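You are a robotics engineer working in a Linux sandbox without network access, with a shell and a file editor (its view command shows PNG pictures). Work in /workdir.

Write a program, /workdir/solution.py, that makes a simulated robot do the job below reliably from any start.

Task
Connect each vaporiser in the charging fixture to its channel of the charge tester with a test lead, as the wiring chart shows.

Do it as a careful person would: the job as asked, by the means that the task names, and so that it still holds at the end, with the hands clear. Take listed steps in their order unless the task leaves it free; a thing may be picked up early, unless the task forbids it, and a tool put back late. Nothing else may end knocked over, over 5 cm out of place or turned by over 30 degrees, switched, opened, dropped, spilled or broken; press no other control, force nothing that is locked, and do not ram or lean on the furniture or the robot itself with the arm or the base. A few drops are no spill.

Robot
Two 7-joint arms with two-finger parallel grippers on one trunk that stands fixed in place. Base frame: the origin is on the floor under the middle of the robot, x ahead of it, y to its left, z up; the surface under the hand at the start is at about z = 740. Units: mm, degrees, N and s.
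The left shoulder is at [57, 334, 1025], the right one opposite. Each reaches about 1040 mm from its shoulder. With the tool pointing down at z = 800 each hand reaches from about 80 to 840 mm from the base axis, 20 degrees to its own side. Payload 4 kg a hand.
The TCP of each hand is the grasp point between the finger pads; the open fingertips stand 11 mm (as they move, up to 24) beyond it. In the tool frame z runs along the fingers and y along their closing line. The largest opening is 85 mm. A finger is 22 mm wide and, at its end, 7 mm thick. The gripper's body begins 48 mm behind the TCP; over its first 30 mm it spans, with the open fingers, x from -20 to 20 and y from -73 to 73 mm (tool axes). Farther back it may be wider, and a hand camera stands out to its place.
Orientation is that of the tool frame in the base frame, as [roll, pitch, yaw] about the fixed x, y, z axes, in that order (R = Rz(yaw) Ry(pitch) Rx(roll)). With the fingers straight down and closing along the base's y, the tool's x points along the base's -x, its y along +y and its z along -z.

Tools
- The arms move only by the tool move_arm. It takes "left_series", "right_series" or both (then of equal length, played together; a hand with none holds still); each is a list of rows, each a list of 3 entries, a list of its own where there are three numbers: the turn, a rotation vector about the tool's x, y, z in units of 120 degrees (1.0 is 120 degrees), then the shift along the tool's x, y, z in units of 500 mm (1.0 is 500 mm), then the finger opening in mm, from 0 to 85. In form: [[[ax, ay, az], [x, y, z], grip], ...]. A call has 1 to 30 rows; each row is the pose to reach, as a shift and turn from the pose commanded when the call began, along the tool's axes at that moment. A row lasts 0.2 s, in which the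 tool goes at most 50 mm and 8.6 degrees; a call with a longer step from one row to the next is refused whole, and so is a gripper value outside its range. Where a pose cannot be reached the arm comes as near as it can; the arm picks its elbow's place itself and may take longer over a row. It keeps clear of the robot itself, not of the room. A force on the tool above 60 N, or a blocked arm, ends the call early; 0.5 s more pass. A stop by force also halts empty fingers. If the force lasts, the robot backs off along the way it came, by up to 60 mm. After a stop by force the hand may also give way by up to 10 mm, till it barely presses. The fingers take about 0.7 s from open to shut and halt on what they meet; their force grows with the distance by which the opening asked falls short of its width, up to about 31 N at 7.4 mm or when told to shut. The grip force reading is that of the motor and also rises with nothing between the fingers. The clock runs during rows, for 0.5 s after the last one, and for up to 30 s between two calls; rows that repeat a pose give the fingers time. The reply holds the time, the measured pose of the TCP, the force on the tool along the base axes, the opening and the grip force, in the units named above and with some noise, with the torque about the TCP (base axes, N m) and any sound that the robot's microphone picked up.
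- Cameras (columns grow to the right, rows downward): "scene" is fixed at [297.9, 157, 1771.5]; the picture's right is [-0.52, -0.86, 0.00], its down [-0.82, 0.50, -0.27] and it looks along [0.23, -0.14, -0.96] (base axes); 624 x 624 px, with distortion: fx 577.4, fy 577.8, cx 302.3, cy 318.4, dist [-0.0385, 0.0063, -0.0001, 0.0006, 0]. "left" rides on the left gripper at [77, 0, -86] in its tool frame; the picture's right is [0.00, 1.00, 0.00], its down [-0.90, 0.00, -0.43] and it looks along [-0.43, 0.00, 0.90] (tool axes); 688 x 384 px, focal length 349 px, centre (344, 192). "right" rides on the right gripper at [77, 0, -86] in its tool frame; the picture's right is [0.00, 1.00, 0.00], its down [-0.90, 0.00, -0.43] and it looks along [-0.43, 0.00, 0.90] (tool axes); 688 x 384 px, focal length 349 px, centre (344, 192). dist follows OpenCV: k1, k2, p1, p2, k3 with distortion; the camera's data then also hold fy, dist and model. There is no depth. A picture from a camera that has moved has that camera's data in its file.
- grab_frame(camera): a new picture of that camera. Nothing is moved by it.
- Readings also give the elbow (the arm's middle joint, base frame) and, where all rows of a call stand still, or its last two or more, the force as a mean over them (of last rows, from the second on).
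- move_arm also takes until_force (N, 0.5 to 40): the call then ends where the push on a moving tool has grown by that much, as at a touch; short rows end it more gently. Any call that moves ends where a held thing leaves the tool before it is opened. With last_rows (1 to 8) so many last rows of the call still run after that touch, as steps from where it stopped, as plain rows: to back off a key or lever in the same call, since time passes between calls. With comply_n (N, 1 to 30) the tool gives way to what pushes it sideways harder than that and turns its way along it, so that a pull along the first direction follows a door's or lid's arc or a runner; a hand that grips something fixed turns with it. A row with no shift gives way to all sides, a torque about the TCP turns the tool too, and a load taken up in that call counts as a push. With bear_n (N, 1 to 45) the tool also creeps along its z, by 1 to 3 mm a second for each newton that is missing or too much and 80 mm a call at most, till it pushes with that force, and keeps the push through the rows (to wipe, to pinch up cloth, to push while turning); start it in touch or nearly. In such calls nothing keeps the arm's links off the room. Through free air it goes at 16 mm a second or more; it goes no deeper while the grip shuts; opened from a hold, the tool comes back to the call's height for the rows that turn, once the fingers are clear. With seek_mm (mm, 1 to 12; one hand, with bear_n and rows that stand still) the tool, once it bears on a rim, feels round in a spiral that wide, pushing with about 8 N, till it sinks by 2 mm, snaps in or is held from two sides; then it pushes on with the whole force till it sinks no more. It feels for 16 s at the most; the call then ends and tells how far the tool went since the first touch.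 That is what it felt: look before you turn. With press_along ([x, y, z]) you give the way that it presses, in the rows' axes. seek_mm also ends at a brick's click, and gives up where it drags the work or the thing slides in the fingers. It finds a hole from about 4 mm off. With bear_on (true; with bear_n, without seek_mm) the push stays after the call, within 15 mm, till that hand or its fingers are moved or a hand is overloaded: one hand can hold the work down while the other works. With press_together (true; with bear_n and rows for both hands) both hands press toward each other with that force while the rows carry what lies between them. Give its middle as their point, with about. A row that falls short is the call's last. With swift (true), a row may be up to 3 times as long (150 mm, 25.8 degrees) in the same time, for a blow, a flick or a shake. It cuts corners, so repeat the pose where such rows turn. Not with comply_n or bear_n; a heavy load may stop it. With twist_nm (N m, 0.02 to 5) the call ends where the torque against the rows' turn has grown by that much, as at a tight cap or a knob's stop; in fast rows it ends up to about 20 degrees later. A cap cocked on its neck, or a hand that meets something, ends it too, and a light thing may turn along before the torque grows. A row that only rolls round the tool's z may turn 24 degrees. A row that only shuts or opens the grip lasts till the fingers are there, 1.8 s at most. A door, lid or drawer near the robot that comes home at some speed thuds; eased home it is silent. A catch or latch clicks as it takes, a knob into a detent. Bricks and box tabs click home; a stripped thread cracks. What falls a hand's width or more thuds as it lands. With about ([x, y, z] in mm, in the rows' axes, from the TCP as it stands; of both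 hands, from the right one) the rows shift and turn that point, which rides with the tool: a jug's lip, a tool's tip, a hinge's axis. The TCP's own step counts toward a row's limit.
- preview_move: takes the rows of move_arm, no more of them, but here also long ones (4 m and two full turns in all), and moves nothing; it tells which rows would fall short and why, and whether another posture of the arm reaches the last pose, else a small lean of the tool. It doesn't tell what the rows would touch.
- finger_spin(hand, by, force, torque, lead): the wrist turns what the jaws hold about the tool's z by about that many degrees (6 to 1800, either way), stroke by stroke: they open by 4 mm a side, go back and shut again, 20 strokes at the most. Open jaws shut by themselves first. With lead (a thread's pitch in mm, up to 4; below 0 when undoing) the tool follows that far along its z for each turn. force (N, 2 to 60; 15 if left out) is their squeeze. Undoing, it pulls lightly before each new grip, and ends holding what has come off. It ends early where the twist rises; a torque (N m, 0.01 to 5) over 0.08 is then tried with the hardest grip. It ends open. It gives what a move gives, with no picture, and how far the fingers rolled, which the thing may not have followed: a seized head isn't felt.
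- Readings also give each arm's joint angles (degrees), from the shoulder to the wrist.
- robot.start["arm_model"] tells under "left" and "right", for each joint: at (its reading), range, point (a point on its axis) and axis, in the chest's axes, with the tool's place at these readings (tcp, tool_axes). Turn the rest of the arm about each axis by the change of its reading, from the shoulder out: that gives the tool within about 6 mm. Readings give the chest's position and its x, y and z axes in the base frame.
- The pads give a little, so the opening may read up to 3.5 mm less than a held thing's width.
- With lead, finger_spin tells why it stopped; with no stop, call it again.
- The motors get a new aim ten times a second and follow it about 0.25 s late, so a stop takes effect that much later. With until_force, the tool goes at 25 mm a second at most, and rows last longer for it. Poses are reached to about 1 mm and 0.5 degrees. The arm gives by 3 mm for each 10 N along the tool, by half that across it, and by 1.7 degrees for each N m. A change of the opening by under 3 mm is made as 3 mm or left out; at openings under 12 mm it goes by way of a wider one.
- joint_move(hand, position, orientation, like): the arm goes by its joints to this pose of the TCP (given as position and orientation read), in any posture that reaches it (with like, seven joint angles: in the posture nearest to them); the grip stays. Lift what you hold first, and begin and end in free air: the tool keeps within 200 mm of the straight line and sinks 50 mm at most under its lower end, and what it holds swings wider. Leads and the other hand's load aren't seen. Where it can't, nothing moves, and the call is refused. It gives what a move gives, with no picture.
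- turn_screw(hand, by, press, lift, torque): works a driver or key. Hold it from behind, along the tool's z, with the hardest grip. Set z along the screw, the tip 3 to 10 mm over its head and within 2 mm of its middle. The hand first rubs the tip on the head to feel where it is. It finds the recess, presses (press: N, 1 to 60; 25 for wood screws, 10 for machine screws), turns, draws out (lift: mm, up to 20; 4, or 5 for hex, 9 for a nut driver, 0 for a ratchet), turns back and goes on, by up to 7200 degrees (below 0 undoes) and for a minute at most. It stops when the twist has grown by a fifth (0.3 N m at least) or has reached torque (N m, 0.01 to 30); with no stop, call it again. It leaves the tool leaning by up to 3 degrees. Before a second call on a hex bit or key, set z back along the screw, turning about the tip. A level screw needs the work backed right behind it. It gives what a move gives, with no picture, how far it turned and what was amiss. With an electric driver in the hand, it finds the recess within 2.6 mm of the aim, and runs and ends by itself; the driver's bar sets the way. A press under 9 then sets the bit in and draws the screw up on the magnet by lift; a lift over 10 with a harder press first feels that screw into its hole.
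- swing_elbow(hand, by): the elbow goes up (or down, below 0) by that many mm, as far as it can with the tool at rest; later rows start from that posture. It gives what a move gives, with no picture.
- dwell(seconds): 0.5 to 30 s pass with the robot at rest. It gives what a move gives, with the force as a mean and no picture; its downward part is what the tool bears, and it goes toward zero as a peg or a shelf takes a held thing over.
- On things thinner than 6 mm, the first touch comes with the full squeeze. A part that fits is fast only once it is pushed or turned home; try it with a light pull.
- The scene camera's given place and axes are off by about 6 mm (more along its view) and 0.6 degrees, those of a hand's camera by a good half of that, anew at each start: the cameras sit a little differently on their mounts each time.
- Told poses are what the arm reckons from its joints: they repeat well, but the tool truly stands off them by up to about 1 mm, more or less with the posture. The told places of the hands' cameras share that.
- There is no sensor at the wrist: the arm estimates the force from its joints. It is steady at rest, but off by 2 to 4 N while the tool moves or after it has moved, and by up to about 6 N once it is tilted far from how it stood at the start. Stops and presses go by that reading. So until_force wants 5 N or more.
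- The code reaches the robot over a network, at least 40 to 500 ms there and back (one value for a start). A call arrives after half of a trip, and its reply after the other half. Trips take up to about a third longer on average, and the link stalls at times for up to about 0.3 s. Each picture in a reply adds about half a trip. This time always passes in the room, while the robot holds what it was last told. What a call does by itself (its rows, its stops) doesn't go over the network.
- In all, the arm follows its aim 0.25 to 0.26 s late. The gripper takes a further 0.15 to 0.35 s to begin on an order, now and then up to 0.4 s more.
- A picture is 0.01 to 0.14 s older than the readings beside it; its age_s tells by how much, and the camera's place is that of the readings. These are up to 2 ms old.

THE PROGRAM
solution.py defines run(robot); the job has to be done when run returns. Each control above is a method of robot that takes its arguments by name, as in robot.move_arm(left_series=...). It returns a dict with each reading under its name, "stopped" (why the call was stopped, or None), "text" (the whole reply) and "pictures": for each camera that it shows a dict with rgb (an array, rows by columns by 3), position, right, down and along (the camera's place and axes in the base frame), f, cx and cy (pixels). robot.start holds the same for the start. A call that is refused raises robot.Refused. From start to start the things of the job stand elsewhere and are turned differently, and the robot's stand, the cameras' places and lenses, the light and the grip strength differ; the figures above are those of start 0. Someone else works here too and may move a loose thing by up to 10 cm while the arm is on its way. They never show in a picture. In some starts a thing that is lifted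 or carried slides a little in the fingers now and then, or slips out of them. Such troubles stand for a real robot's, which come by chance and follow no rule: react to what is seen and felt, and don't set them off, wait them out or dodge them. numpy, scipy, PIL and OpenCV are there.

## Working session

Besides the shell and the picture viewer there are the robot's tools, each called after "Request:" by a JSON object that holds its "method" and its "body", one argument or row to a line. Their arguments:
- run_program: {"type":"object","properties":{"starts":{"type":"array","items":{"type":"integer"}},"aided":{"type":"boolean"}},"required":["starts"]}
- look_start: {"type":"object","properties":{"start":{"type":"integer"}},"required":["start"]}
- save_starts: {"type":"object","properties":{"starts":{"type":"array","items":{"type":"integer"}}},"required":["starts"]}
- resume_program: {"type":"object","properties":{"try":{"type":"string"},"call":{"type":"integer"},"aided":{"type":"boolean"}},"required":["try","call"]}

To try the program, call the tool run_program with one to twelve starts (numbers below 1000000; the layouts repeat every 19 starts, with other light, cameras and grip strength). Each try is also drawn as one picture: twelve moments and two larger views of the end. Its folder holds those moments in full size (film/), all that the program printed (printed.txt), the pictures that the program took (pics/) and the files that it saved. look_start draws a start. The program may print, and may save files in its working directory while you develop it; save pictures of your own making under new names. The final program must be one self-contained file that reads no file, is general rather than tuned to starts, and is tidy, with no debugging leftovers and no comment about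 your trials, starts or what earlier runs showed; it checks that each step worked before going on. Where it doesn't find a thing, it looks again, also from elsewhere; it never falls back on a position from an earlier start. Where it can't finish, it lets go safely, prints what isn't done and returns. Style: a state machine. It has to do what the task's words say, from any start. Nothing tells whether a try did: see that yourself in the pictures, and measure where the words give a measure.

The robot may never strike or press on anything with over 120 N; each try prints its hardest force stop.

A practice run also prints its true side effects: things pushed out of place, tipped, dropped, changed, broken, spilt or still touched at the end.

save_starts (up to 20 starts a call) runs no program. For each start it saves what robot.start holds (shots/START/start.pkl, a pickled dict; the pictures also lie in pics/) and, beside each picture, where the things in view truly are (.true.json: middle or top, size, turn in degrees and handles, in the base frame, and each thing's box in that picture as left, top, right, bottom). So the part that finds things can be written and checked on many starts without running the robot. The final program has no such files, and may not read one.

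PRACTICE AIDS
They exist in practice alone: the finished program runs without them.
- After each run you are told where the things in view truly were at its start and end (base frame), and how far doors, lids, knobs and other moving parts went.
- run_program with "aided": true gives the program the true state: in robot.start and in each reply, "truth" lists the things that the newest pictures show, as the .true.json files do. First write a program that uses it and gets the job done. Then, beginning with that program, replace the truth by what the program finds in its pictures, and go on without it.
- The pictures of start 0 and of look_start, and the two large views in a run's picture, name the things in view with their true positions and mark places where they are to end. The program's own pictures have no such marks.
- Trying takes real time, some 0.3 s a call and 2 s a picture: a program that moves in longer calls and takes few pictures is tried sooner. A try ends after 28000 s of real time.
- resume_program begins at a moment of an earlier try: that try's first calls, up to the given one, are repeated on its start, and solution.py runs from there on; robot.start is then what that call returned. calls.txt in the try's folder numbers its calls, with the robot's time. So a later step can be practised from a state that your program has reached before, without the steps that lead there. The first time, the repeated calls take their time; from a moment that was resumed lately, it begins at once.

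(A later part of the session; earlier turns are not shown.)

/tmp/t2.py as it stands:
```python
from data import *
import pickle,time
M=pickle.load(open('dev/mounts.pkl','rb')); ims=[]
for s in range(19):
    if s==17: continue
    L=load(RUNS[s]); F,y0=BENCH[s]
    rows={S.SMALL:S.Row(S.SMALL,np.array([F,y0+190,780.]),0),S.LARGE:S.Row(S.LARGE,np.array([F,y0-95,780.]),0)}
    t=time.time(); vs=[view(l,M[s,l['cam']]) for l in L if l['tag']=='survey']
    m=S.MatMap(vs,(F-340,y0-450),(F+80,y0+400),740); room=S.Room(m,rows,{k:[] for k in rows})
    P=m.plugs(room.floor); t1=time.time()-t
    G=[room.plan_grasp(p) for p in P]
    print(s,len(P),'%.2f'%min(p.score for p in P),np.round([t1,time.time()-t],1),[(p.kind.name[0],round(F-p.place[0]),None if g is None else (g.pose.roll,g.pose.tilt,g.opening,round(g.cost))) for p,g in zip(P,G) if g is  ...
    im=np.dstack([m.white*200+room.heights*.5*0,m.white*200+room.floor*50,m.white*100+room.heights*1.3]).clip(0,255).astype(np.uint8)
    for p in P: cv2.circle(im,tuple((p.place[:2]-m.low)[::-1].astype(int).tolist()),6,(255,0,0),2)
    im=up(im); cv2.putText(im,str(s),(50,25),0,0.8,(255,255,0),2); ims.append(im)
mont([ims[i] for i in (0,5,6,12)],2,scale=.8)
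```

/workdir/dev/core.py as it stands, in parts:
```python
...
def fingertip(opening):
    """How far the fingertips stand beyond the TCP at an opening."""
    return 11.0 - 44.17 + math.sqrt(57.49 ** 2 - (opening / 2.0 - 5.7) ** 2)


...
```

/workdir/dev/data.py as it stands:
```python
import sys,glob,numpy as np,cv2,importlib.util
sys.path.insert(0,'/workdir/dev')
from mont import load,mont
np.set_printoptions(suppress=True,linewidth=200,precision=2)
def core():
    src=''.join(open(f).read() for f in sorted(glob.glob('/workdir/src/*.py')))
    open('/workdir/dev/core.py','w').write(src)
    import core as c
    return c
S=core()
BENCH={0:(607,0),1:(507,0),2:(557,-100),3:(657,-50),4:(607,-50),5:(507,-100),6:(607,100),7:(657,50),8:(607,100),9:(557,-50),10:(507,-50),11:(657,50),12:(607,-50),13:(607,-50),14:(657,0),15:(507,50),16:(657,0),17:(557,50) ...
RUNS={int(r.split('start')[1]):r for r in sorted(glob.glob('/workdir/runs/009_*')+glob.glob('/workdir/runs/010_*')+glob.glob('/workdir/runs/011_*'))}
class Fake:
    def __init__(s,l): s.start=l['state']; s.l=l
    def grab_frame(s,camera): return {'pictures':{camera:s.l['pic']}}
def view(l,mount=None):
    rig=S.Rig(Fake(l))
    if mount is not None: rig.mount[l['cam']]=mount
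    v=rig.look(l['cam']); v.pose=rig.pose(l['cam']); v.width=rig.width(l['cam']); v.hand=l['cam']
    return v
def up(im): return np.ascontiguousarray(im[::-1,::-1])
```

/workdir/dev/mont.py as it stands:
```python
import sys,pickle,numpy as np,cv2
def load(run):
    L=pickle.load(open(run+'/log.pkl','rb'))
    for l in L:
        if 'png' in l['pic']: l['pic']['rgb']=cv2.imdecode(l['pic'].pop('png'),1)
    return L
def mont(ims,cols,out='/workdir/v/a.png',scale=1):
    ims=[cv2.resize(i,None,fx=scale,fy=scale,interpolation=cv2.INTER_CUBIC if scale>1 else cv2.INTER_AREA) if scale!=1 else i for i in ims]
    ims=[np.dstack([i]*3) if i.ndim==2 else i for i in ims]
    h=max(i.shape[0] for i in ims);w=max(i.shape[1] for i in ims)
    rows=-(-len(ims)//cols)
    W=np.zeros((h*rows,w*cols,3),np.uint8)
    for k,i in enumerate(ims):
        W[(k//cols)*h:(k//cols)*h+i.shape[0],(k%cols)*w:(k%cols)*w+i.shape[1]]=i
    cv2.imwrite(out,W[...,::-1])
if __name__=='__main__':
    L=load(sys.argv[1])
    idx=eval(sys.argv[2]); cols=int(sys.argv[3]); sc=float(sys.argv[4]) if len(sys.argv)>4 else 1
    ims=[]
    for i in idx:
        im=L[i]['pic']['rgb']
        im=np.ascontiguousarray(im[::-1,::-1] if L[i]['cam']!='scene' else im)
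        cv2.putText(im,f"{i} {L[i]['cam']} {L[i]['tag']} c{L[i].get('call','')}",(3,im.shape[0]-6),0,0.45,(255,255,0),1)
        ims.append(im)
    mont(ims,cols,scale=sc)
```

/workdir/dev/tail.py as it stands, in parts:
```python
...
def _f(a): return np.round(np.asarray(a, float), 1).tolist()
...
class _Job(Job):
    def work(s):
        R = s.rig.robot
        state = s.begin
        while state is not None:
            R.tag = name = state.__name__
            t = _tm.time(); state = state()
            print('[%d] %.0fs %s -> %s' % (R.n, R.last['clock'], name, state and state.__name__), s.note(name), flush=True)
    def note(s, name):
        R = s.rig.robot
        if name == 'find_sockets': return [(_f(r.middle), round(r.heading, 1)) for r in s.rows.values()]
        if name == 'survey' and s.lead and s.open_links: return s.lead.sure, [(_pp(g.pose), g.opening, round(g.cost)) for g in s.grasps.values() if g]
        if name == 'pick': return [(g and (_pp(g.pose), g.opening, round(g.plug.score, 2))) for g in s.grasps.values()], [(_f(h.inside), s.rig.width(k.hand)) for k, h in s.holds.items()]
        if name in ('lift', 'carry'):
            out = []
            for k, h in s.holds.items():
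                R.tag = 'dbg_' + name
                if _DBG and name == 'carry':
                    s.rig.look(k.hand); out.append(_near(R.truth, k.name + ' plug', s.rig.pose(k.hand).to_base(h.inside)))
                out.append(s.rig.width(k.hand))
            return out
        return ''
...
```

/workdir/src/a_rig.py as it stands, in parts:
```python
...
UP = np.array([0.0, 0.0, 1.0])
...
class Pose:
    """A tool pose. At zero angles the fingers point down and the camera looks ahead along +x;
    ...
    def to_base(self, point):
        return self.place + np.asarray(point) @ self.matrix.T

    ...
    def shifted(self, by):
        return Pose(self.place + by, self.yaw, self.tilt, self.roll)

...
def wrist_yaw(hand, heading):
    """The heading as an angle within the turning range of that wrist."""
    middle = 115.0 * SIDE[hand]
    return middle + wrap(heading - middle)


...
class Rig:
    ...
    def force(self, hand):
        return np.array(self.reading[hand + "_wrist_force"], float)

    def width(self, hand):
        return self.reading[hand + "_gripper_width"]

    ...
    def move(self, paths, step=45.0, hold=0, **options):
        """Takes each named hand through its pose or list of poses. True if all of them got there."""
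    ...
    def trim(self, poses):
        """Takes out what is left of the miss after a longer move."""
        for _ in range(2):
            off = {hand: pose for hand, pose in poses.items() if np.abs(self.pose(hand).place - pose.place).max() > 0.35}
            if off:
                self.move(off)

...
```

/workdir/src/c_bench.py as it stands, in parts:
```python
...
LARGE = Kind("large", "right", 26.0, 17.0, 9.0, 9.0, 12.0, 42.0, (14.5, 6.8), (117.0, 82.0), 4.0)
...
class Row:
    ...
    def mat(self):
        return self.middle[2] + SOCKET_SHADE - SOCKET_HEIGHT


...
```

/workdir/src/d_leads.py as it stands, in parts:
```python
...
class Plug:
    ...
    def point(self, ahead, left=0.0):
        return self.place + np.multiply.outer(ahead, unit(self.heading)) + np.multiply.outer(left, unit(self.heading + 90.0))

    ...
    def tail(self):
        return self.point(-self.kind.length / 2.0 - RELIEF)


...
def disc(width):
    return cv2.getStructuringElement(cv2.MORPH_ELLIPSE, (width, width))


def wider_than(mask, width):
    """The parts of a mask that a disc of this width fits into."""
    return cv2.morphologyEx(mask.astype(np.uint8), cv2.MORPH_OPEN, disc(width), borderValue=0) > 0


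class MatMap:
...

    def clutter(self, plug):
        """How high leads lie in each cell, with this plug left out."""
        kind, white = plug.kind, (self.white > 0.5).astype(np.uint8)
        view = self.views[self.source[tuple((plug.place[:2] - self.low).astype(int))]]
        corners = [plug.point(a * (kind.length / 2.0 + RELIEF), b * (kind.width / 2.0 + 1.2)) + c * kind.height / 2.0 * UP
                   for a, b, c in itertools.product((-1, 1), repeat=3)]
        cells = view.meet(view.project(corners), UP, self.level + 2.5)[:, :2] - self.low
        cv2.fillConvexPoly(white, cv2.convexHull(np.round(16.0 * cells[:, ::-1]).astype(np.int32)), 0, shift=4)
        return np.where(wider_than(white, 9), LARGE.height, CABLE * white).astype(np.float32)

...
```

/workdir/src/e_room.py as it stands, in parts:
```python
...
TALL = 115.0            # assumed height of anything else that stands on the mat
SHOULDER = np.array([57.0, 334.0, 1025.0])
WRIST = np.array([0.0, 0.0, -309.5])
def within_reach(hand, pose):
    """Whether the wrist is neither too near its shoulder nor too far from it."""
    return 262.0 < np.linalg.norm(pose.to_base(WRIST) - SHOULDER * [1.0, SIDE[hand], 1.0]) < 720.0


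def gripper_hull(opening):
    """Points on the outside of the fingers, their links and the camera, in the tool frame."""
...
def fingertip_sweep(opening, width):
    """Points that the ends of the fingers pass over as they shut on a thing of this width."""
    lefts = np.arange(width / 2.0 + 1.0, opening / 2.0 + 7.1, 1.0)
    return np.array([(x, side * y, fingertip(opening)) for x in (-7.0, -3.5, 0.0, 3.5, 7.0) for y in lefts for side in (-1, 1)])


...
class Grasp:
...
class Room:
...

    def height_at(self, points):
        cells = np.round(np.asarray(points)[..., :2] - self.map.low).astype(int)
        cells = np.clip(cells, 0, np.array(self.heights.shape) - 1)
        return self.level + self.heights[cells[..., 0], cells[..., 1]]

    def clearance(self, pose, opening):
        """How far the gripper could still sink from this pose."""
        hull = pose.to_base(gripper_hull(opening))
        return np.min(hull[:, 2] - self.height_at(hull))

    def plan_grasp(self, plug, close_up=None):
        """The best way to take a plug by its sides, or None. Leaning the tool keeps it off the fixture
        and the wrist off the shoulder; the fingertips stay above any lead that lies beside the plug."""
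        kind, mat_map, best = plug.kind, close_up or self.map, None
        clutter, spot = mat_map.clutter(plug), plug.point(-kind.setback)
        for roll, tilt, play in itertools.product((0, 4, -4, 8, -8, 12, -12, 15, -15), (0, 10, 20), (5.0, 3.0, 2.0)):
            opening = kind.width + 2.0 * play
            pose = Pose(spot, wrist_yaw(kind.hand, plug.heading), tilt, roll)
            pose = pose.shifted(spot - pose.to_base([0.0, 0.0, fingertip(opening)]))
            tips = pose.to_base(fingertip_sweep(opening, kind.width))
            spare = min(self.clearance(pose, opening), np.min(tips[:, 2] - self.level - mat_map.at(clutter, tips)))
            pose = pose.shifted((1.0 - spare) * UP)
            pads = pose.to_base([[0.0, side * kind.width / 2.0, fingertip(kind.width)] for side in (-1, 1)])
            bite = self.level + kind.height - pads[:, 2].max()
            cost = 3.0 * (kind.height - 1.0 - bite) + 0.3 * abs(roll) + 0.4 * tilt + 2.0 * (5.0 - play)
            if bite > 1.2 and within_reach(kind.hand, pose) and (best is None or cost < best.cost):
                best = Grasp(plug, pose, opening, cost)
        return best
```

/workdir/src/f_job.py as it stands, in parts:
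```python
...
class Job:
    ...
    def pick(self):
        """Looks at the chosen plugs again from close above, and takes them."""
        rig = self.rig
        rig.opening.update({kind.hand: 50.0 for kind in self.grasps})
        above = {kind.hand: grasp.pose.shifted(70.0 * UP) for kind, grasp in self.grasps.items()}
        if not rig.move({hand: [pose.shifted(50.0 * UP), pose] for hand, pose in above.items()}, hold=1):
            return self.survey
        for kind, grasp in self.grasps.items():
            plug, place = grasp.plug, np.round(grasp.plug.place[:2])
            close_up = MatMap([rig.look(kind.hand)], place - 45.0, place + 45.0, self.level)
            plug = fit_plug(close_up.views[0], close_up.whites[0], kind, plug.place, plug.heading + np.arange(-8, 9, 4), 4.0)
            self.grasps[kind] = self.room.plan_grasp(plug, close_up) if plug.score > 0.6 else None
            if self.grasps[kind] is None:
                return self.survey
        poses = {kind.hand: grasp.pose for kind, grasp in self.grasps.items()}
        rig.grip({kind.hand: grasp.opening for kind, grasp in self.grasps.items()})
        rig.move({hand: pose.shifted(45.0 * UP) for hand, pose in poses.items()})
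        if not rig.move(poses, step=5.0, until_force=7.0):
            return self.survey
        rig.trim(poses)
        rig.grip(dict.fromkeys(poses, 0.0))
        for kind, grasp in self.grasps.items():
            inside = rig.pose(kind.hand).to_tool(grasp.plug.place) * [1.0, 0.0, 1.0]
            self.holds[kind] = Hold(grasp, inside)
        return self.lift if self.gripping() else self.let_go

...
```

```bash
cd /workdir; python3 - <<'E'
p='src/e_room.py'; s=open(p).read()
a=s.index('    def height_at(self, points):')
s=s[:a]+'''    def clearance(self, pose, opening):
        """How far the gripper could sink from this pose before it met something that stands on the mat."""
        hull = pose.to_base(gripper_hull(opening))
        return self.map.headroom(self.heights, hull)

    def plan_grasp(self, plug, close_up=None):
        """The best way to take a plug by its sides, or None. Leaning the tool keeps it off the fixture
        and the wrist off the shoulder; the fingertips stay above any lead that lies beside the plug."""
        kind, mat_map, best = plug.kind, close_up or self.map, None
        clutter, spot = mat_map.clutter(plug), plug.point(-kind.setback)
        tips = [(x, y * (kind.width / 2.0 + FINGER), fingertip(kind.width)) for x in (-7.0, 7.0) for y in (-1.0, 1.0)]
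        for roll, tilt, play in itertools.product((0, 4, -4, 8, -8, 12, -12, 15, -15), (0, 10, 20), (5.0, 3.0, 2.0)):
            opening = kind.width + 2.0 * play
            pose = Pose(spot, wrist_yaw(kind.hand, plug.heading), tilt, roll)
            pose = pose.shifted(spot - pose.to_base([0.0, 0.0, fingertip(opening)]))
            # Leaning fingers need all the depth they can get, so the lower one rests on the mat.
            sink = min(pose.to_base(tips)[:, 2].min() - self.level + (0.8 if roll else -0.7),
                       mat_map.headroom(clutter, pose.to_base(fingertip_sweep(opening, kind.width))) - 0.6,
                       self.clearance(pose, opening) - 1.0)
            pose = pose.shifted(-sink * UP)
            pads = pose.to_base([[0.0, side * kind.width / 2.0, fingertip(kind.width)] for side in (-1, 1)])
            bite = self.level + kind.height - pads[:, 2].max()
            cost = 3.0 * max(kind.height - 0.7 - bite, 0.0) + 0.8 * abs(roll) + 0.4 * tilt + 2.0 * (5.0 - play)
            if bite > 3.2 and within_reach(kind.hand, pose) and (best is None or cost < best.cost):
                best = Grasp(plug, pose, opening, cost)
        return best
'''
s=s.replace('''SHOULDER =''','''FINGER = 7.0            # thickness of a fingertip
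SHOULDER =''').replace("opening / 2.0 + 7.1","opening / 2.0 + FINGER + 0.1")
open(p,'w').write(s)
p='src/d_leads.py'; s=open(p).read()
s=s.replace('''    def clutter(self, plug):''','''    def headroom(self, heights, points):
        """The least height of these points over the raised cells of a layer of heights."""
        cells = np.clip(np.round(points[:, :2] - self.low).astype(int), 0, np.array(heights.shape) - 1)
        under = heights[cells[:, 0], cells[:, 1]]
        return np.min(points[:, 2] - self.level - under, where=under > 0.0, initial=np.inf)

    def clutter(self, plug):''')
s=s.replace("CABLE * white).astype(np.float32)","CABLE * wider_than(white, 2))")
s=s.replace('''    return cv2.morphologyEx(mask.astype(np.uint8), cv2.MORPH_OPEN, disc(width), borderValue=0) > 0''','''    return cv2.morphologyEx(mask.astype(np.uint8), cv2.MORPH_OPEN, disc(width)) > 0''')
s=s.replace("CABLE * wider_than(white, 2))","CABLE * cv2.medianBlur(white, 3))")
open(p,'w').write(s)
p='src/f_job.py'; s=open(p).read()
s=s.replace('''        if not rig.move(poses, step=5.0, until_force=7.0):
            return self.survey
        rig.trim(poses)
''','''        clear = {hand: pose.shifted(2.5 * UP) for hand, pose in poses.items()}
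        rig.move(clear, step=5.0, until_force=7.0)
        if any(rig.pose(hand).place[2] > pose.place[2] + 2.0 for hand, pose in clear.items()):
            return self.survey
        rig.move(poses)
        rig.trim({hand: pose for hand, pose in poses.items() if not pose.roll})
''')
open(p,'w').write(s)
p='dev/tail.py'; s=open(p).read()
s=s.replace("            t = _tm.time(); state = state()","            if name == 'survey' and (len(s.seated[LARGE]) >= _LEADS or s.surveys >= _SURVEYS): break\n            t = _tm.time(); state = state()")
s=s.replace("[(_f(h.inside), s.rig.width(k.hand)) for k, h in s.holds.items()]","[(_f(h.inside), s.rig.width(k.hand), _f(s.rig.force(k.hand))) for k, h in s.holds.items()]")
open(p,'w').write(s)
s=open('build').read().replace('echo "_DBG=${1:-1}"','echo "_DBG=${1:-1}; _LEADS=${2:-9}; _SURVEYS=${3:-12}"'); open('build','w').write(s)
E
./py /tmp/t2.py | sed 's/np.float64//g; s/, /,/g'; ./build 1 2 3
```

```text
0 10 0.97 [1.1 1.4] [('l',100,(0,0,27.0,9))]
1 10 0.96 [1.  1.4] [('s',36,(-12,0,23.0,18)),('l',270,(0,10,27.0,8)),('s',234,(8,0,23.0,10)),('s',29,(-12,10,23.0,25))]
2 10 0.97 [1.  1.3] [('l',174,(0,0,27.0,9)),('l',49,(12,0,27.0,20)),('l',53,(4,0,27.0,4))]
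3 10 0.88 [1.  1.3] [('s',40,(-4,0,17.0,9))]
4 10 0.75 [1.2 1.5] [('s',35,(-8,0,23.0,17)),('l',37,(15,0,23.0,30)),('s',24,None)]
5 10 0.87 [1.1 1.4] [('s',33,(-12,0,23.0,18)),('s',171,(0,0,23.0,9)),('l',164,(0,0,27.0,9))]
6 10 0.95 [1.1 1.4] [('s',44,(-4,0,23.0,3)),('l',32,None)]
7 11 0.58 [1.2 1.5] [('l',4,None),('s',25,None),('l',141,(0,0,27.0,9)),('s',10,None),('s',-6,None)]
8 10 0.75 [1.  1.3] [('s',31,(-12,0,23.0,18)),('l',52,(8,0,27.0,12)),('s',46,(-4,0,23.0,11)),('l',143,(0,0,27.0,9))]
9 10 0.97 [1.  1.3] [('l',148,(0,0,27.0,9)),('l',82,(0,0,27.0,9))]
10 10 0.87 [1.  1.3] [('s',45,(-4,0,23.0,3)),('l',247,(-4,20,27.0,19)),('l',175,(0,0,23.0,4)),('l',85,(0,0,27.0,9))]
11 10 0.95 [1.  1.3] []
12 10 0.89 [1.  1.3] [('s',24,None),('l',45,(12,0,27.0,20)),('s',229,(0,0,23.0,9))]
13 10 0.92 [1.  1.3] [('l',225,(0,0,27.0,9)),('s',36,(-8,0,23.0,17)),('s',158,(0,0,23.0,9))]
14 10 0.92 [1.  1.3] [('s',43,(-8,0,23.0,13)),('s',28,(-12,0,17.0,24)),('l',36,(15,0,21.0,32))]
15 10 0.95 [1.  1.3] [('s',40,(-8,0,23.0,10)),('s',221,(8,0,23.0,10)),('s',160,(0,0,23.0,9)),('s',275,(15,0,23.0,23)),('l',289,(0,10,27.0,8))]
16 10 0.91 [1.  1.3] [('l',264,(0,0,27.0,9)),('l',285,None)]
18 9 0.87 [1.  1.2] [('s',28,(-15,0,23.0,23)),('l',52,(8,0,23.0,16))]
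```

Request:
{"method": "run_program", "body": {
  "starts": [14,1,18,0],
  "aided": true
}}

```text
start 14: the program ran to its end; ended at 119 s after 90 calls; force stops 0; side effects: none; picture: runs/014_start14/film.png
truly, at the start (base frame, mm): test lead middle [432.0, -43.0, 743.0]; small plug middle [389.0, 181.0, 744.0], turned 11.0 degrees; large plug middle [472.0, -269.0, 744.0], turned -170.0 degrees; test lead middle [424.0, 46.0, 742.0]; small plug middle [461.0, 271.0, 744.0], turned -9.0 degrees; large plug middle [387.0, -182.0, 744.0], turned 171.0 degrees; test lead middle [585.0, -14.0, 742.0]; small plug middle [613.0, 213.0, 744.0], turned -7.0 degrees; large plug middle [559.0, -243.0, 744.0], turned 173.0 degrees; test lead middle [534.0, 39.0, 742.0]; small plug middle [551.0, 267.0, 744.0], turned -4.0 degrees; large plug middle [517.0, -192.0, 744.0], turned 176.0 degrees; test lead middle [626.0, 65.0, 742.0]; small plug middle [629.0, 294.0, 744.0], turned -1.0 degrees; large plug middle [620.0, -165.0, 744.0], turned 179.0 degrees; pink vaporiser middle [642.0, -365.0, 795.0], turned -96.0 degrees
truly, at the end (base frame, mm): test lead middle [432.0, -43.0, 743.0]; small plug middle [389.0, 181.0, 744.0], turned 11.0 degrees; large plug middle [472.0, -269.0, 744.0], turned -170.0 degrees; test lead middle [424.0, 46.0, 742.0]; small plug middle [461.0, 271.0, 744.0], turned -9.0 degrees; large plug middle [387.0, -182.0, 744.0], turned 171.0 degrees; test lead middle [538.0, -2.0, 756.0]; small plug middle [644.0, 94.0, 780.0], turned -91.0 degrees; large plug middle [644.0, -95.0, 780.0], turned -90.0 degrees; test lead middle [557.0, -18.0, 763.0]; small plug middle [644.0, 142.0, 780.0], turned -90.0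 degrees; large plug middle [644.0, -179.0, 780.0], turned -90.0 degrees; test lead middle [626.0, 65.0, 742.0]; small plug middle [629.0, 294.0, 744.0], turned -1.0 degrees; large plug middle [620.0, -165.0, 744.0], turned 179.0 degrees; pink vaporiser middle [642.0, -365.0, 795.0], turned -96.0 degrees

start 1: the program ran to its end; ended at 139 s after 96 calls; force stops 0; side effects: none; picture: runs/014_start1/film.png
truly, at the start (base frame, mm): test lead middle [254.0, 26.0, 742.0]; small plug middle [273.0, 254.0, 744.0], turned -5.0 degrees; large plug middle [236.0, -204.0, 744.0], turned 175.0 degrees; test lead middle [340.0, -35.0, 742.0]; small plug middle [372.0, 191.0, 744.0], turned -5.0 degrees; large plug middle [310.0, -263.0, 744.0], turned 172.0 degrees; test lead middle [348.0, -53.0, 743.0]; small plug middle [324.0, 170.0, 744.0], turned -7.0 degrees; large plug middle [421.0, -272.0, 745.0], turned -166.0 degrees; test lead middle [413.0, 49.0, 743.0]; small plug middle [471.0, 269.0, 744.0], turned -12.0 degrees; large plug middle [346.0, -171.0, 745.0], turned 163.0 degrees; test lead middle [423.0, -47.0, 742.0]; small plug middle [478.0, 175.0, 744.0], turned -14.0 degrees; large plug middle [369.0, -271.0, 744.0], turned 172.0 degrees; pink vaporiser middle [492.0, -365.0, 795.0], turned -96.0 degrees
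truly, at the end (base frame, mm): test lead middle [254.0, 26.0, 742.0]; small plug middle [273.0, 254.0, 744.0], turned -5.0 degrees; large plug middle [236.0, -204.0, 744.0], turned 175.0 degrees; test lead middle [340.0, -35.0, 742.0]; small plug middle [372.0, 191.0, 744.0], turned -5.0 degrees; large plug middle [310.0, -263.0, 744.0], turned 172.0 degrees; test lead middle [388.0, -40.0, 743.0]; small plug middle [323.0, 168.0, 744.0], turned -3.0 degrees; large plug middle [429.0, -259.0, 744.0], turned 168.0 degrees; test lead middle [384.0, 6.0, 760.0]; small plug middle [494.0, 94.0, 780.0], turned -90.0 degrees; large plug middle [494.0, -95.0, 780.0], turned -90.0 degrees; test lead middle [410.0, -20.0, 755.0]; small plug middle [494.0, 142.0, 780.0], turned -90.0 degrees; large plug middle [494.0, -179.0, 780.0], turned -90.0 degrees; pink vaporiser middle [492.0, -365.0, 795.0], turned -96.0 degrees

start 18: the program ran to its end; ended at 121 s after 94 calls; force stops 0; side effects: none; picture: runs/014_start18/film.png
truly, at the start (base frame, mm): test lead middle [420.0, 30.0, 742.0]; small plug middle [423.0, 259.0, 744.0], turned -1.0 degrees; large plug middle [417.0, -201.0, 744.0], turned 179.0 degrees; test lead middle [586.0, -125.0, 749.0]; small plug middle [667.0, 76.0, 794.0], turned -34.0 degrees; large plug middle [538.0, -348.0, 744.0], turned 173.0 degrees; test lead middle [466.0, -64.0, 742.0]; small plug middle [480.0, 164.0, 744.0], turned -3.0 degrees; large plug middle [454.0, -295.0, 744.0], turned 177.0 degrees; test lead middle [566.0, -68.0, 743.0]; small plug middle [551.0, 158.0, 744.0], turned 4.0 degrees; large plug middle [589.0, -295.0, 744.0], turned 179.0 degrees; test lead middle [617.0, 30.0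, 742.0]; small plug middle [629.0, 258.0, 744.0], turned -2.0 degrees; large plug middle [606.0, -200.0, 744.0], turned 178.0 degrees; pink vaporiser middle [642.0, -415.0, 795.0], turned -96.0 degrees
truly, at the end (base frame, mm): test lead middle [420.0, 30.0, 742.0]; small plug middle [423.0, 259.0, 744.0], turned -1.0 degrees; large plug middle [417.0, -201.0, 744.0], turned 179.0 degrees; test lead middle [590.0, -124.0, 743.0]; small plug middle [636.0, 100.0, 744.0], turned -5.0 degrees; large plug middle [538.0, -348.0, 744.0], turned 172.0 degrees; test lead middle [557.0, -69.0, 764.0]; small plug middle [644.0, 92.0, 780.0], turned -89.0 degrees; large plug middle [644.0, -229.0, 780.0], turned -90.0 degrees; test lead middle [563.0, -54.0, 756.0]; small plug middle [644.0, 44.0, 780.0], turned -91.0 degrees; large plug middle [644.0, -145.0, 780.0], turned -90.0 degrees; test lead middle [617.0, 30.0, 742.0]; small plug middle [629.0, 258.0, 744.0], turned -2.0 degrees; large plug middle [606.0, -200.0, 744.0], turned 178.0 degrees; pink vaporiser middle [642.0, -415.0, 795.0], turned -96.0 degrees

start 0: the program ran to its end; ended at 147 s after 108 calls; force stops 0; side effects: none; picture: runs/014_start0/film.png
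truly, at the start (base frame, mm): test lead middle [401.0, -39.0, 742.0]; small plug middle [362.0, 185.0, 744.0], turned 5.0 degrees; large plug middle [435.0, -266.0, 744.0], turned -171.0 degrees; test lead middle [374.0, -27.0, 743.0]; small plug middle [403.0, 200.0, 744.0], turned 0.0 degrees; large plug middle [357.0, -256.0, 744.0], turned 174.0 degrees; test lead middle [454.0, -14.0, 742.0]; small plug middle [437.0, 214.0, 744.0], turned 4.0 degrees; large plug middle [473.0, -244.0, 744.0], turned -176.0 degrees; test lead middle [505.0, 62.0, 742.0]; small plug middle [504.0, 291.0, 744.0], turned 0.0 degrees; large plug middle [506.0, -169.0, 744.0], turned -180.0 degrees; test lead middle [538.0, -1.0, 742.0]; small plug middle [556.0, 227.0, 744.0], turned -5.0 degrees; large plug middle [519.0, -231.0, 744.0], turned 175.0 degrees; pink vaporiser middle [592.0, -365.0, 795.0], turned -96.0 degrees
truly, at the end (base frame, mm): test lead middle [401.0, -39.0, 742.0]; small plug middle [362.0, 185.0, 744.0], turned 5.0 degrees; large plug middle [435.0, -266.0, 744.0], turned -171.0 degrees; test lead middle [374.0, -27.0, 743.0]; small plug middle [403.0, 200.0, 744.0], turned 0.0 degrees; large plug middle [357.0, -256.0, 744.0], turned 174.0 degrees; test lead middle [453.0, -14.0, 742.0]; small plug middle [437.0, 214.0, 744.0], turned 5.0 degrees; large plug middle [473.0, -244.0, 744.0], turned -176.0 degrees; test lead middle [471.0, -14.0, 744.0]; small plug middle [575.0, 147.0, 744.0], turned -73.0 degrees; large plug middle [547.0, -193.0, 745.0], turned -117.0 degrees; test lead middle [499.0, -3.0, 760.0]; small plug middle [594.0, 94.0, 780.0], turned -91.0 degrees; large plug middle [594.0, -95.0, 780.0], turned -89.0 degrees; pink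 vaporiser middle [592.0, -365.0, 795.0], turned -96.0 degrees
```

```bash
cd /workdir; for s in 14 1 18 0; do echo == $s; grep -v "release\|leads\|lift ->\|survey -> pick\|let_go ->" runs/014_start$s/log.txt | sed -n '6,30p' | cut -c1-230; done
```

```text
== 14
[38] 47s pick -> lift ([([610.7,211.9,766.0] y84 t0 r-8,23.0,0.94),([559.6,-238.0,764.9] y-96 t0 r0,27.0,0.92)],[([-1.7,-0.0,22.9],13.5,[-0.5,-1.9,-1.5]),([-4.6,-0.0,21.1],16.9,[0.3,-1.9,1.7])])
[40] 52s carry -> insert [([-0.5,0.1,-0.3],0,90),13.5,([1.6,-0.3,-0.3],0,90),17.2]
    push small 0 0 True plug-socket [-12.9,-0.0,1.2] tilt -1.4 [3.3,-1.2,-2.5]
    push large 0 0 True plug-socket [-13.8,0.2,1.0] tilt -1.0 [0.9,-2.4,1.3]
[76] 96s pick -> lift ([([551.3,265.1,765.0] y86 t0 r0,23.0,0.93),([517.2,-186.8,764.9] y-94 t0 r0,27.0,0.93)],[([-2.0,-0.0,20.7],13.3,[-1.5,0.2,0.3]),([-4.0,0.0,20.5],16.9,[0.6,-1.3,2.2])])
[78] 102s carry -> insert [([-0.3,0.1,-0.1],0,90),13.3,([1.0,-0.2,-0.5],0,90),17.2]
    push small 0 0 True plug-socket [-12.9,-0.0,1.5] tilt -1.6 [-1.2,-0.8,0.0]
    push large 0 0 True plug-socket [-13.5,0.1,1.7] tilt -0.6 [-0.8,-2.0,4.6]
real 150
== 1
[38] 52s pick -> lift ([([465.7,269.2,766.2] y78 t0 r-12,23.0,0.93),([347.1,-166.3,765.4] y-106 t0 r0,27.0,0.93)],[([-2.2,0.0,22.8],13.4,[-0.7,0.8,2.8]),([-4.0,0.0,20.2],16.6,[-0.1,0.3,0.6])])
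[40] 58s carry -> insert [([-0.3,0.1,-0.4],0,90),13.4,([0.5,-0.0,-0.2],0,87),17.3]
    push small 0 0 True plug-socket [-10.9,-0.3,1.3] tilt -2.2 [-3.2,-0.8,-0.6]
    push large 0 0 True plug-socket [-13.7,0.1,1.4] tilt -2.1 [-2.3,1.1,0.1]
[75] 105s pick -> lift ([([471.7,171.2,767.0] y76 t10 r-12,23.0,0.97),([369.5,-266.0,765.4] y-98 t0 r0,27.0,0.96)],[([-2.9,0.0,25.2],13.4,[-3.1,1.8,5.0]),([-4.3,-0.0,20.1],16.6,[0.6,0.5,0.4])])
[80] 115s carry -> insert [([-1.1,0.2,-0.3],1,90),13.4,([0.2,-0.2,-0.2],-1,90),17.3]
    push small 0 0 True plug-socket [-10.2,-0.0,0.1] tilt 8.0 [-1.5,-0.4,0.1]
    push large 0 0 True plug-socket [-13.0,-0.0,0.9] tilt -2.2 [-1.7,1.1,0.8]
real 197
== 18
[38] 47s pick -> lift ([([551.7,155.8,764.8] y94 t0 r0,23.0,0.93),([588.5,-289.5,764.7] y-90 t0 r0,27.0,0.83)],[([-1.9,0.0,20.5],12.8,[0.1,0.2,0.6]),([-4.4,0.0,20.0],16.7,[0.3,0.1,1.0])])
[40] 52s carry -> insert [([0.2,0.5,-0.2],0,92),13.2,([1.8,0.2,-0.0],-1,93),16.7]
    push small 0 0 True plug-socket [-12.8,-0.7,1.7] tilt -1.0 [-1.8,-1.6,1.4]
    push large 0 0 True plug-socket [-13.6,0.2,1.2] tilt -1.4 [-4.3,-0.4,1.7]
[76] 95s pick -> lift ([([479.5,162.2,764.8] y88 t0 r0,23.0,0.92),([454.0,-289.7,764.7] y-93 t0 r0,27.0,0.92)],[([-1.9,-0.0,20.6],12.8,[0.6,0.6,1.2]),([-4.3,0.0,20.5],16.7,[0.7,0.1,0.9])])
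[78] 100s carry -> insert [([-0.6,-0.6,-0.3],0,90),13.2,([0.9,0.6,0.0],-1,90),17.2]
    push small 0 0 True plug-socket [-12.0,-0.7,1.6] tilt -1.7 [-0.3,-0.1,1.1]
    push large 0 0 True plug-socket [-13.2,0.2,1.0] tilt -2.0 [-3.8,-1.2,4.4]
real 159
== 0
[38] 51s pick -> lift ([([555.3,225.5,764.9] y86 t0 r0,23.0,0.97),([520.3,-226.7,764.8] y-94 t0 r0,27.0,0.97)],[([-2.0,-0.0,21.2],12.9,[2.2,0.7,0.8]),([-3.1,0.0,20.7],16.8,[1.1,-1.6,0.9])])
[40] 56s carry -> insert [([-0.9,0.3,0.3],1,90),13.2,([0.4,0.4,0.2],-1,90),17.1]
    push small 0 0 True plug-socket [-11.9,-0.3,0.6] tilt -1.9 [0.0,-0.1,0.1]
    push large 0 0 True plug-socket [-13.7,0.5,1.8] tilt -1.3 [-3.7,-0.6,0.9]
[76] 102s pick -> lift ([([503.8,289.5,764.9] y91 t0 r0,23.0,0.98),([506.5,-164.0,764.8] y-90 t0 r0,27.0,0.97)],[([-2.1,0.0,21.4],12.9,[1.0,-0.8,0.4]),([-3.7,0.0,20.2],16.8,[-0.5,-1.9,1.4])])
[78] 107s carry -> insert [([0.2,0.3,-1.3],1,100),13.2,([0.7,0.7,0.3],-1,90),17.1]
    push small 0 0 False plug-socket [-14.6,-0.2,-0.8] tilt -2.1 [3.5,-1.8,-2.2]
    push small 2 0 False plug-socket [-17.7,-0.6,1.8] tilt -2.2 [0.5,0.1,-0.2]
    push small -2 0 False plug-socket [-14.8,-0.3,-1.4] tilt -2.0 [1.1,-0.2,-0.9]
    push small 0 2 False plug-socket [-17.4,1.1,0.0] tilt -0.5 [-0.7,-0.4,-0.1]
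    push small 0 -2 False plug-socket [-17.2,-2.2,0.3] tilt -1.8 [0.9,-0.8,-1.4]
[106] 145s insert -> lay_down 
[106] 145s lay_down -> finish 
   [107] move_arm stopped: None heard: thud
Not done: lay_down
[108] 147s finish -> None 
real 204
```

```bash
cd /workdir; cat > /tmp/h.py <<'E'
from data import *
ims=[]
for r in ('014_start0','014_start1','014_start18','014_start14'):
    L=load('runs/'+r)
    for l in L:
        if l['tag']=='dbg_carry':
            im=up(l['pic']['rgb'])[40:300,254:434].copy()
            t=[q for q in l['truth'] if q['name']==('small' if l['cam']=='left' else 'large')+' plug' and q['centre'][2]>800]
            cv2.putText(im,r[-2:]+' %s'%(t[0]['tilt'] if t else ''),(2,12),0,.45,(255,255,0),1); ims.append(im)
mont(ims,8,scale=1)
E
./py /tmp/h.py; grep -n "lift\|carry" runs/014_start0/log.txt | cut -c1-100
```

```text
8:[38] 51s pick -> lift ([([555.3,225.5,764.9] y86 t0 r0,23.0,0.97),([520.3,-226.7,764.8] y-94 t0 r0
9:[39] 52s lift -> carry [12.9,16.8]
10:[40] 56s carry -> insert [([-0.9,0.3,0.3],1,90),13.2,([0.4,0.4,0.2],-1,90),17.1]
19:[76] 102s pick -> lift ([([503.8,289.5,764.9] y91 t0 r0,23.0,0.98),([506.5,-164.0,764.8] y-90 t0 
20:[77] 104s lift -> carry [12.9,16.8]
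21:[78] 107s carry -> insert [([0.2,0.3,-1.3],1,100),13.2,([0.7,0.7,0.3],-1,90),17.1]
```

View /workdir/v/a.png

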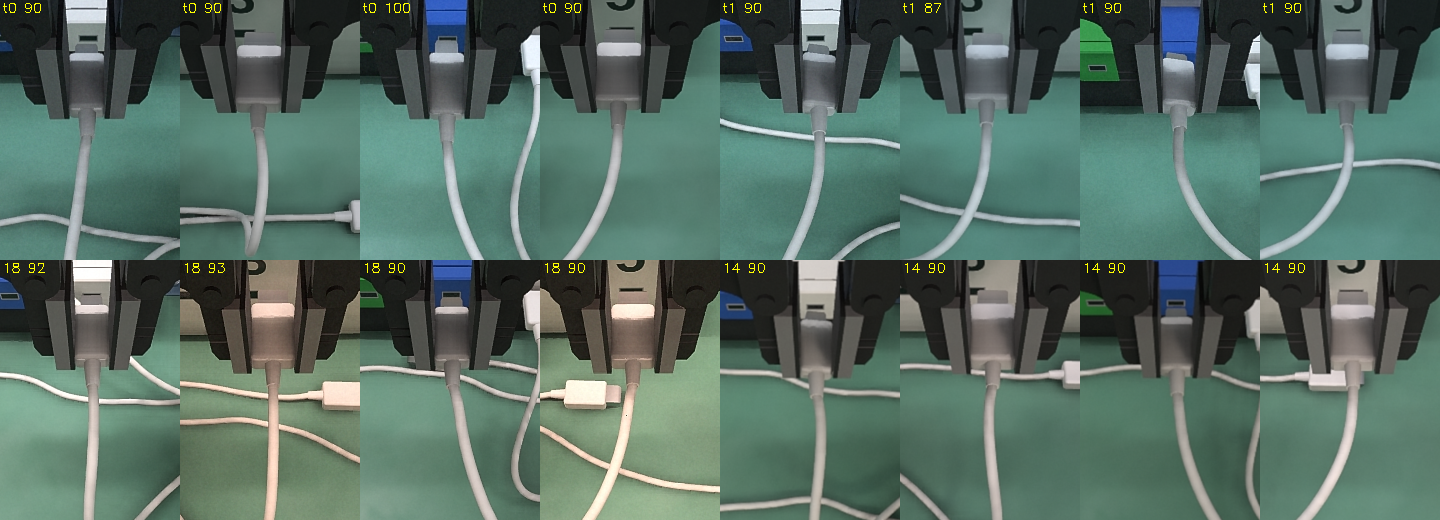

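```bash
cd /workdir; for s in 1 12 14 8; do echo == $s; grep "carry ->\|False plug" runs/013_start$s/printed.txt | cut -c1-130; done
```

```text
== 1
[76] 105s carry -> insert [([-0.4,-0.2,0.3],1,90),13.1,([0.8,0.3,0.5],-1,88),17.3]
[112] 159s carry -> insert [([-0.2,-0.5,-0.3],0,90),13.1,([0.1,-0.1,-1.0],-1,89),17.3]
[146] 209s carry -> insert [([-0.9,-1.0,-0.4],0,90),13.1,([1.2,-0.1,-0.4],0,90),17.3]
[182] 261s carry -> insert [([-0.1,-0.9,-0.9],1,90),13.1,([0.4,-0.7,0.0],0,90),17.3]
== 12
[63] 88s carry -> insert [([-0.2,0.8,-0.7],1,90),13.2,([-0.8,-0.1,0.0],-1,90),17.2]
    push large 0 0 False plug-socket [-20.8,0.7,-2.0] tilt -2.4 [-0.1,2.5,0.7]
[105] 148s carry -> insert [([0.0,0.2,0.4],1,90),13.2,([0.5,0.3,-0.0],-1,90),17.2]
[141] 199s carry -> insert [([-0.7,-0.2,-0.5],0,90),13.2,([-0.9,-0.5,-0.8],0,95),16.7]
[176] 250s carry -> insert [([-0.4,1.0,0.0],0,90),13.2,([0.2,-0.0,0.6],-1,90),17.2]
== 14
[39] 54s carry -> insert [([-1.3,0.4,-0.3],0,90),13.5,([1.1,-0.2,-0.0],-1,91),17.2]
    push small 0 0 False plug-socket [-16.7,0.0,1.0] tilt -2.0 [-2.7,-0.8,-0.4]
    push small 2 0 False plug-socket [-14.4,0.2,1.1] tilt -1.3 [6.7,-2.3,-3.4]
[86] 114s carry -> insert [([-0.8,-0.3,0.5],1,90),13.3,([1.4,-0.2,0.3],0,90),16.9]
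[123] 159s carry -> insert [([-0.7,-0.4,0.3],0,90),13.3,([1.8,-0.8,0.4],0,90),17.2]
[160] 205s carry -> insert [([-0.7,-0.3,-0.2],0,90),13.3,([2.0,-0.6,0.4],-1,90),17.2]
== 8
[39] 63s carry -> insert [([0.1,0.3,0.4],1,91),13.3,([0.8,0.4,-1.3],-1,90),17.1]
[113] 174s carry -> insert [([1.2,0.8,-0.1],1,90),13.3,([0.3,-0.0,0.3],-1,88),17.1]
[149] 229s carry -> insert [([0.1,0.7,-0.2],1,91),13.3,([1.3,-1.1,-0.2],-1,90),17.1]
[185] 285s carry -> insert [([-0.2,0.3,0.1],1,90),13.3,([0.1,-0.7,0.2],-1,90),17.1]
```

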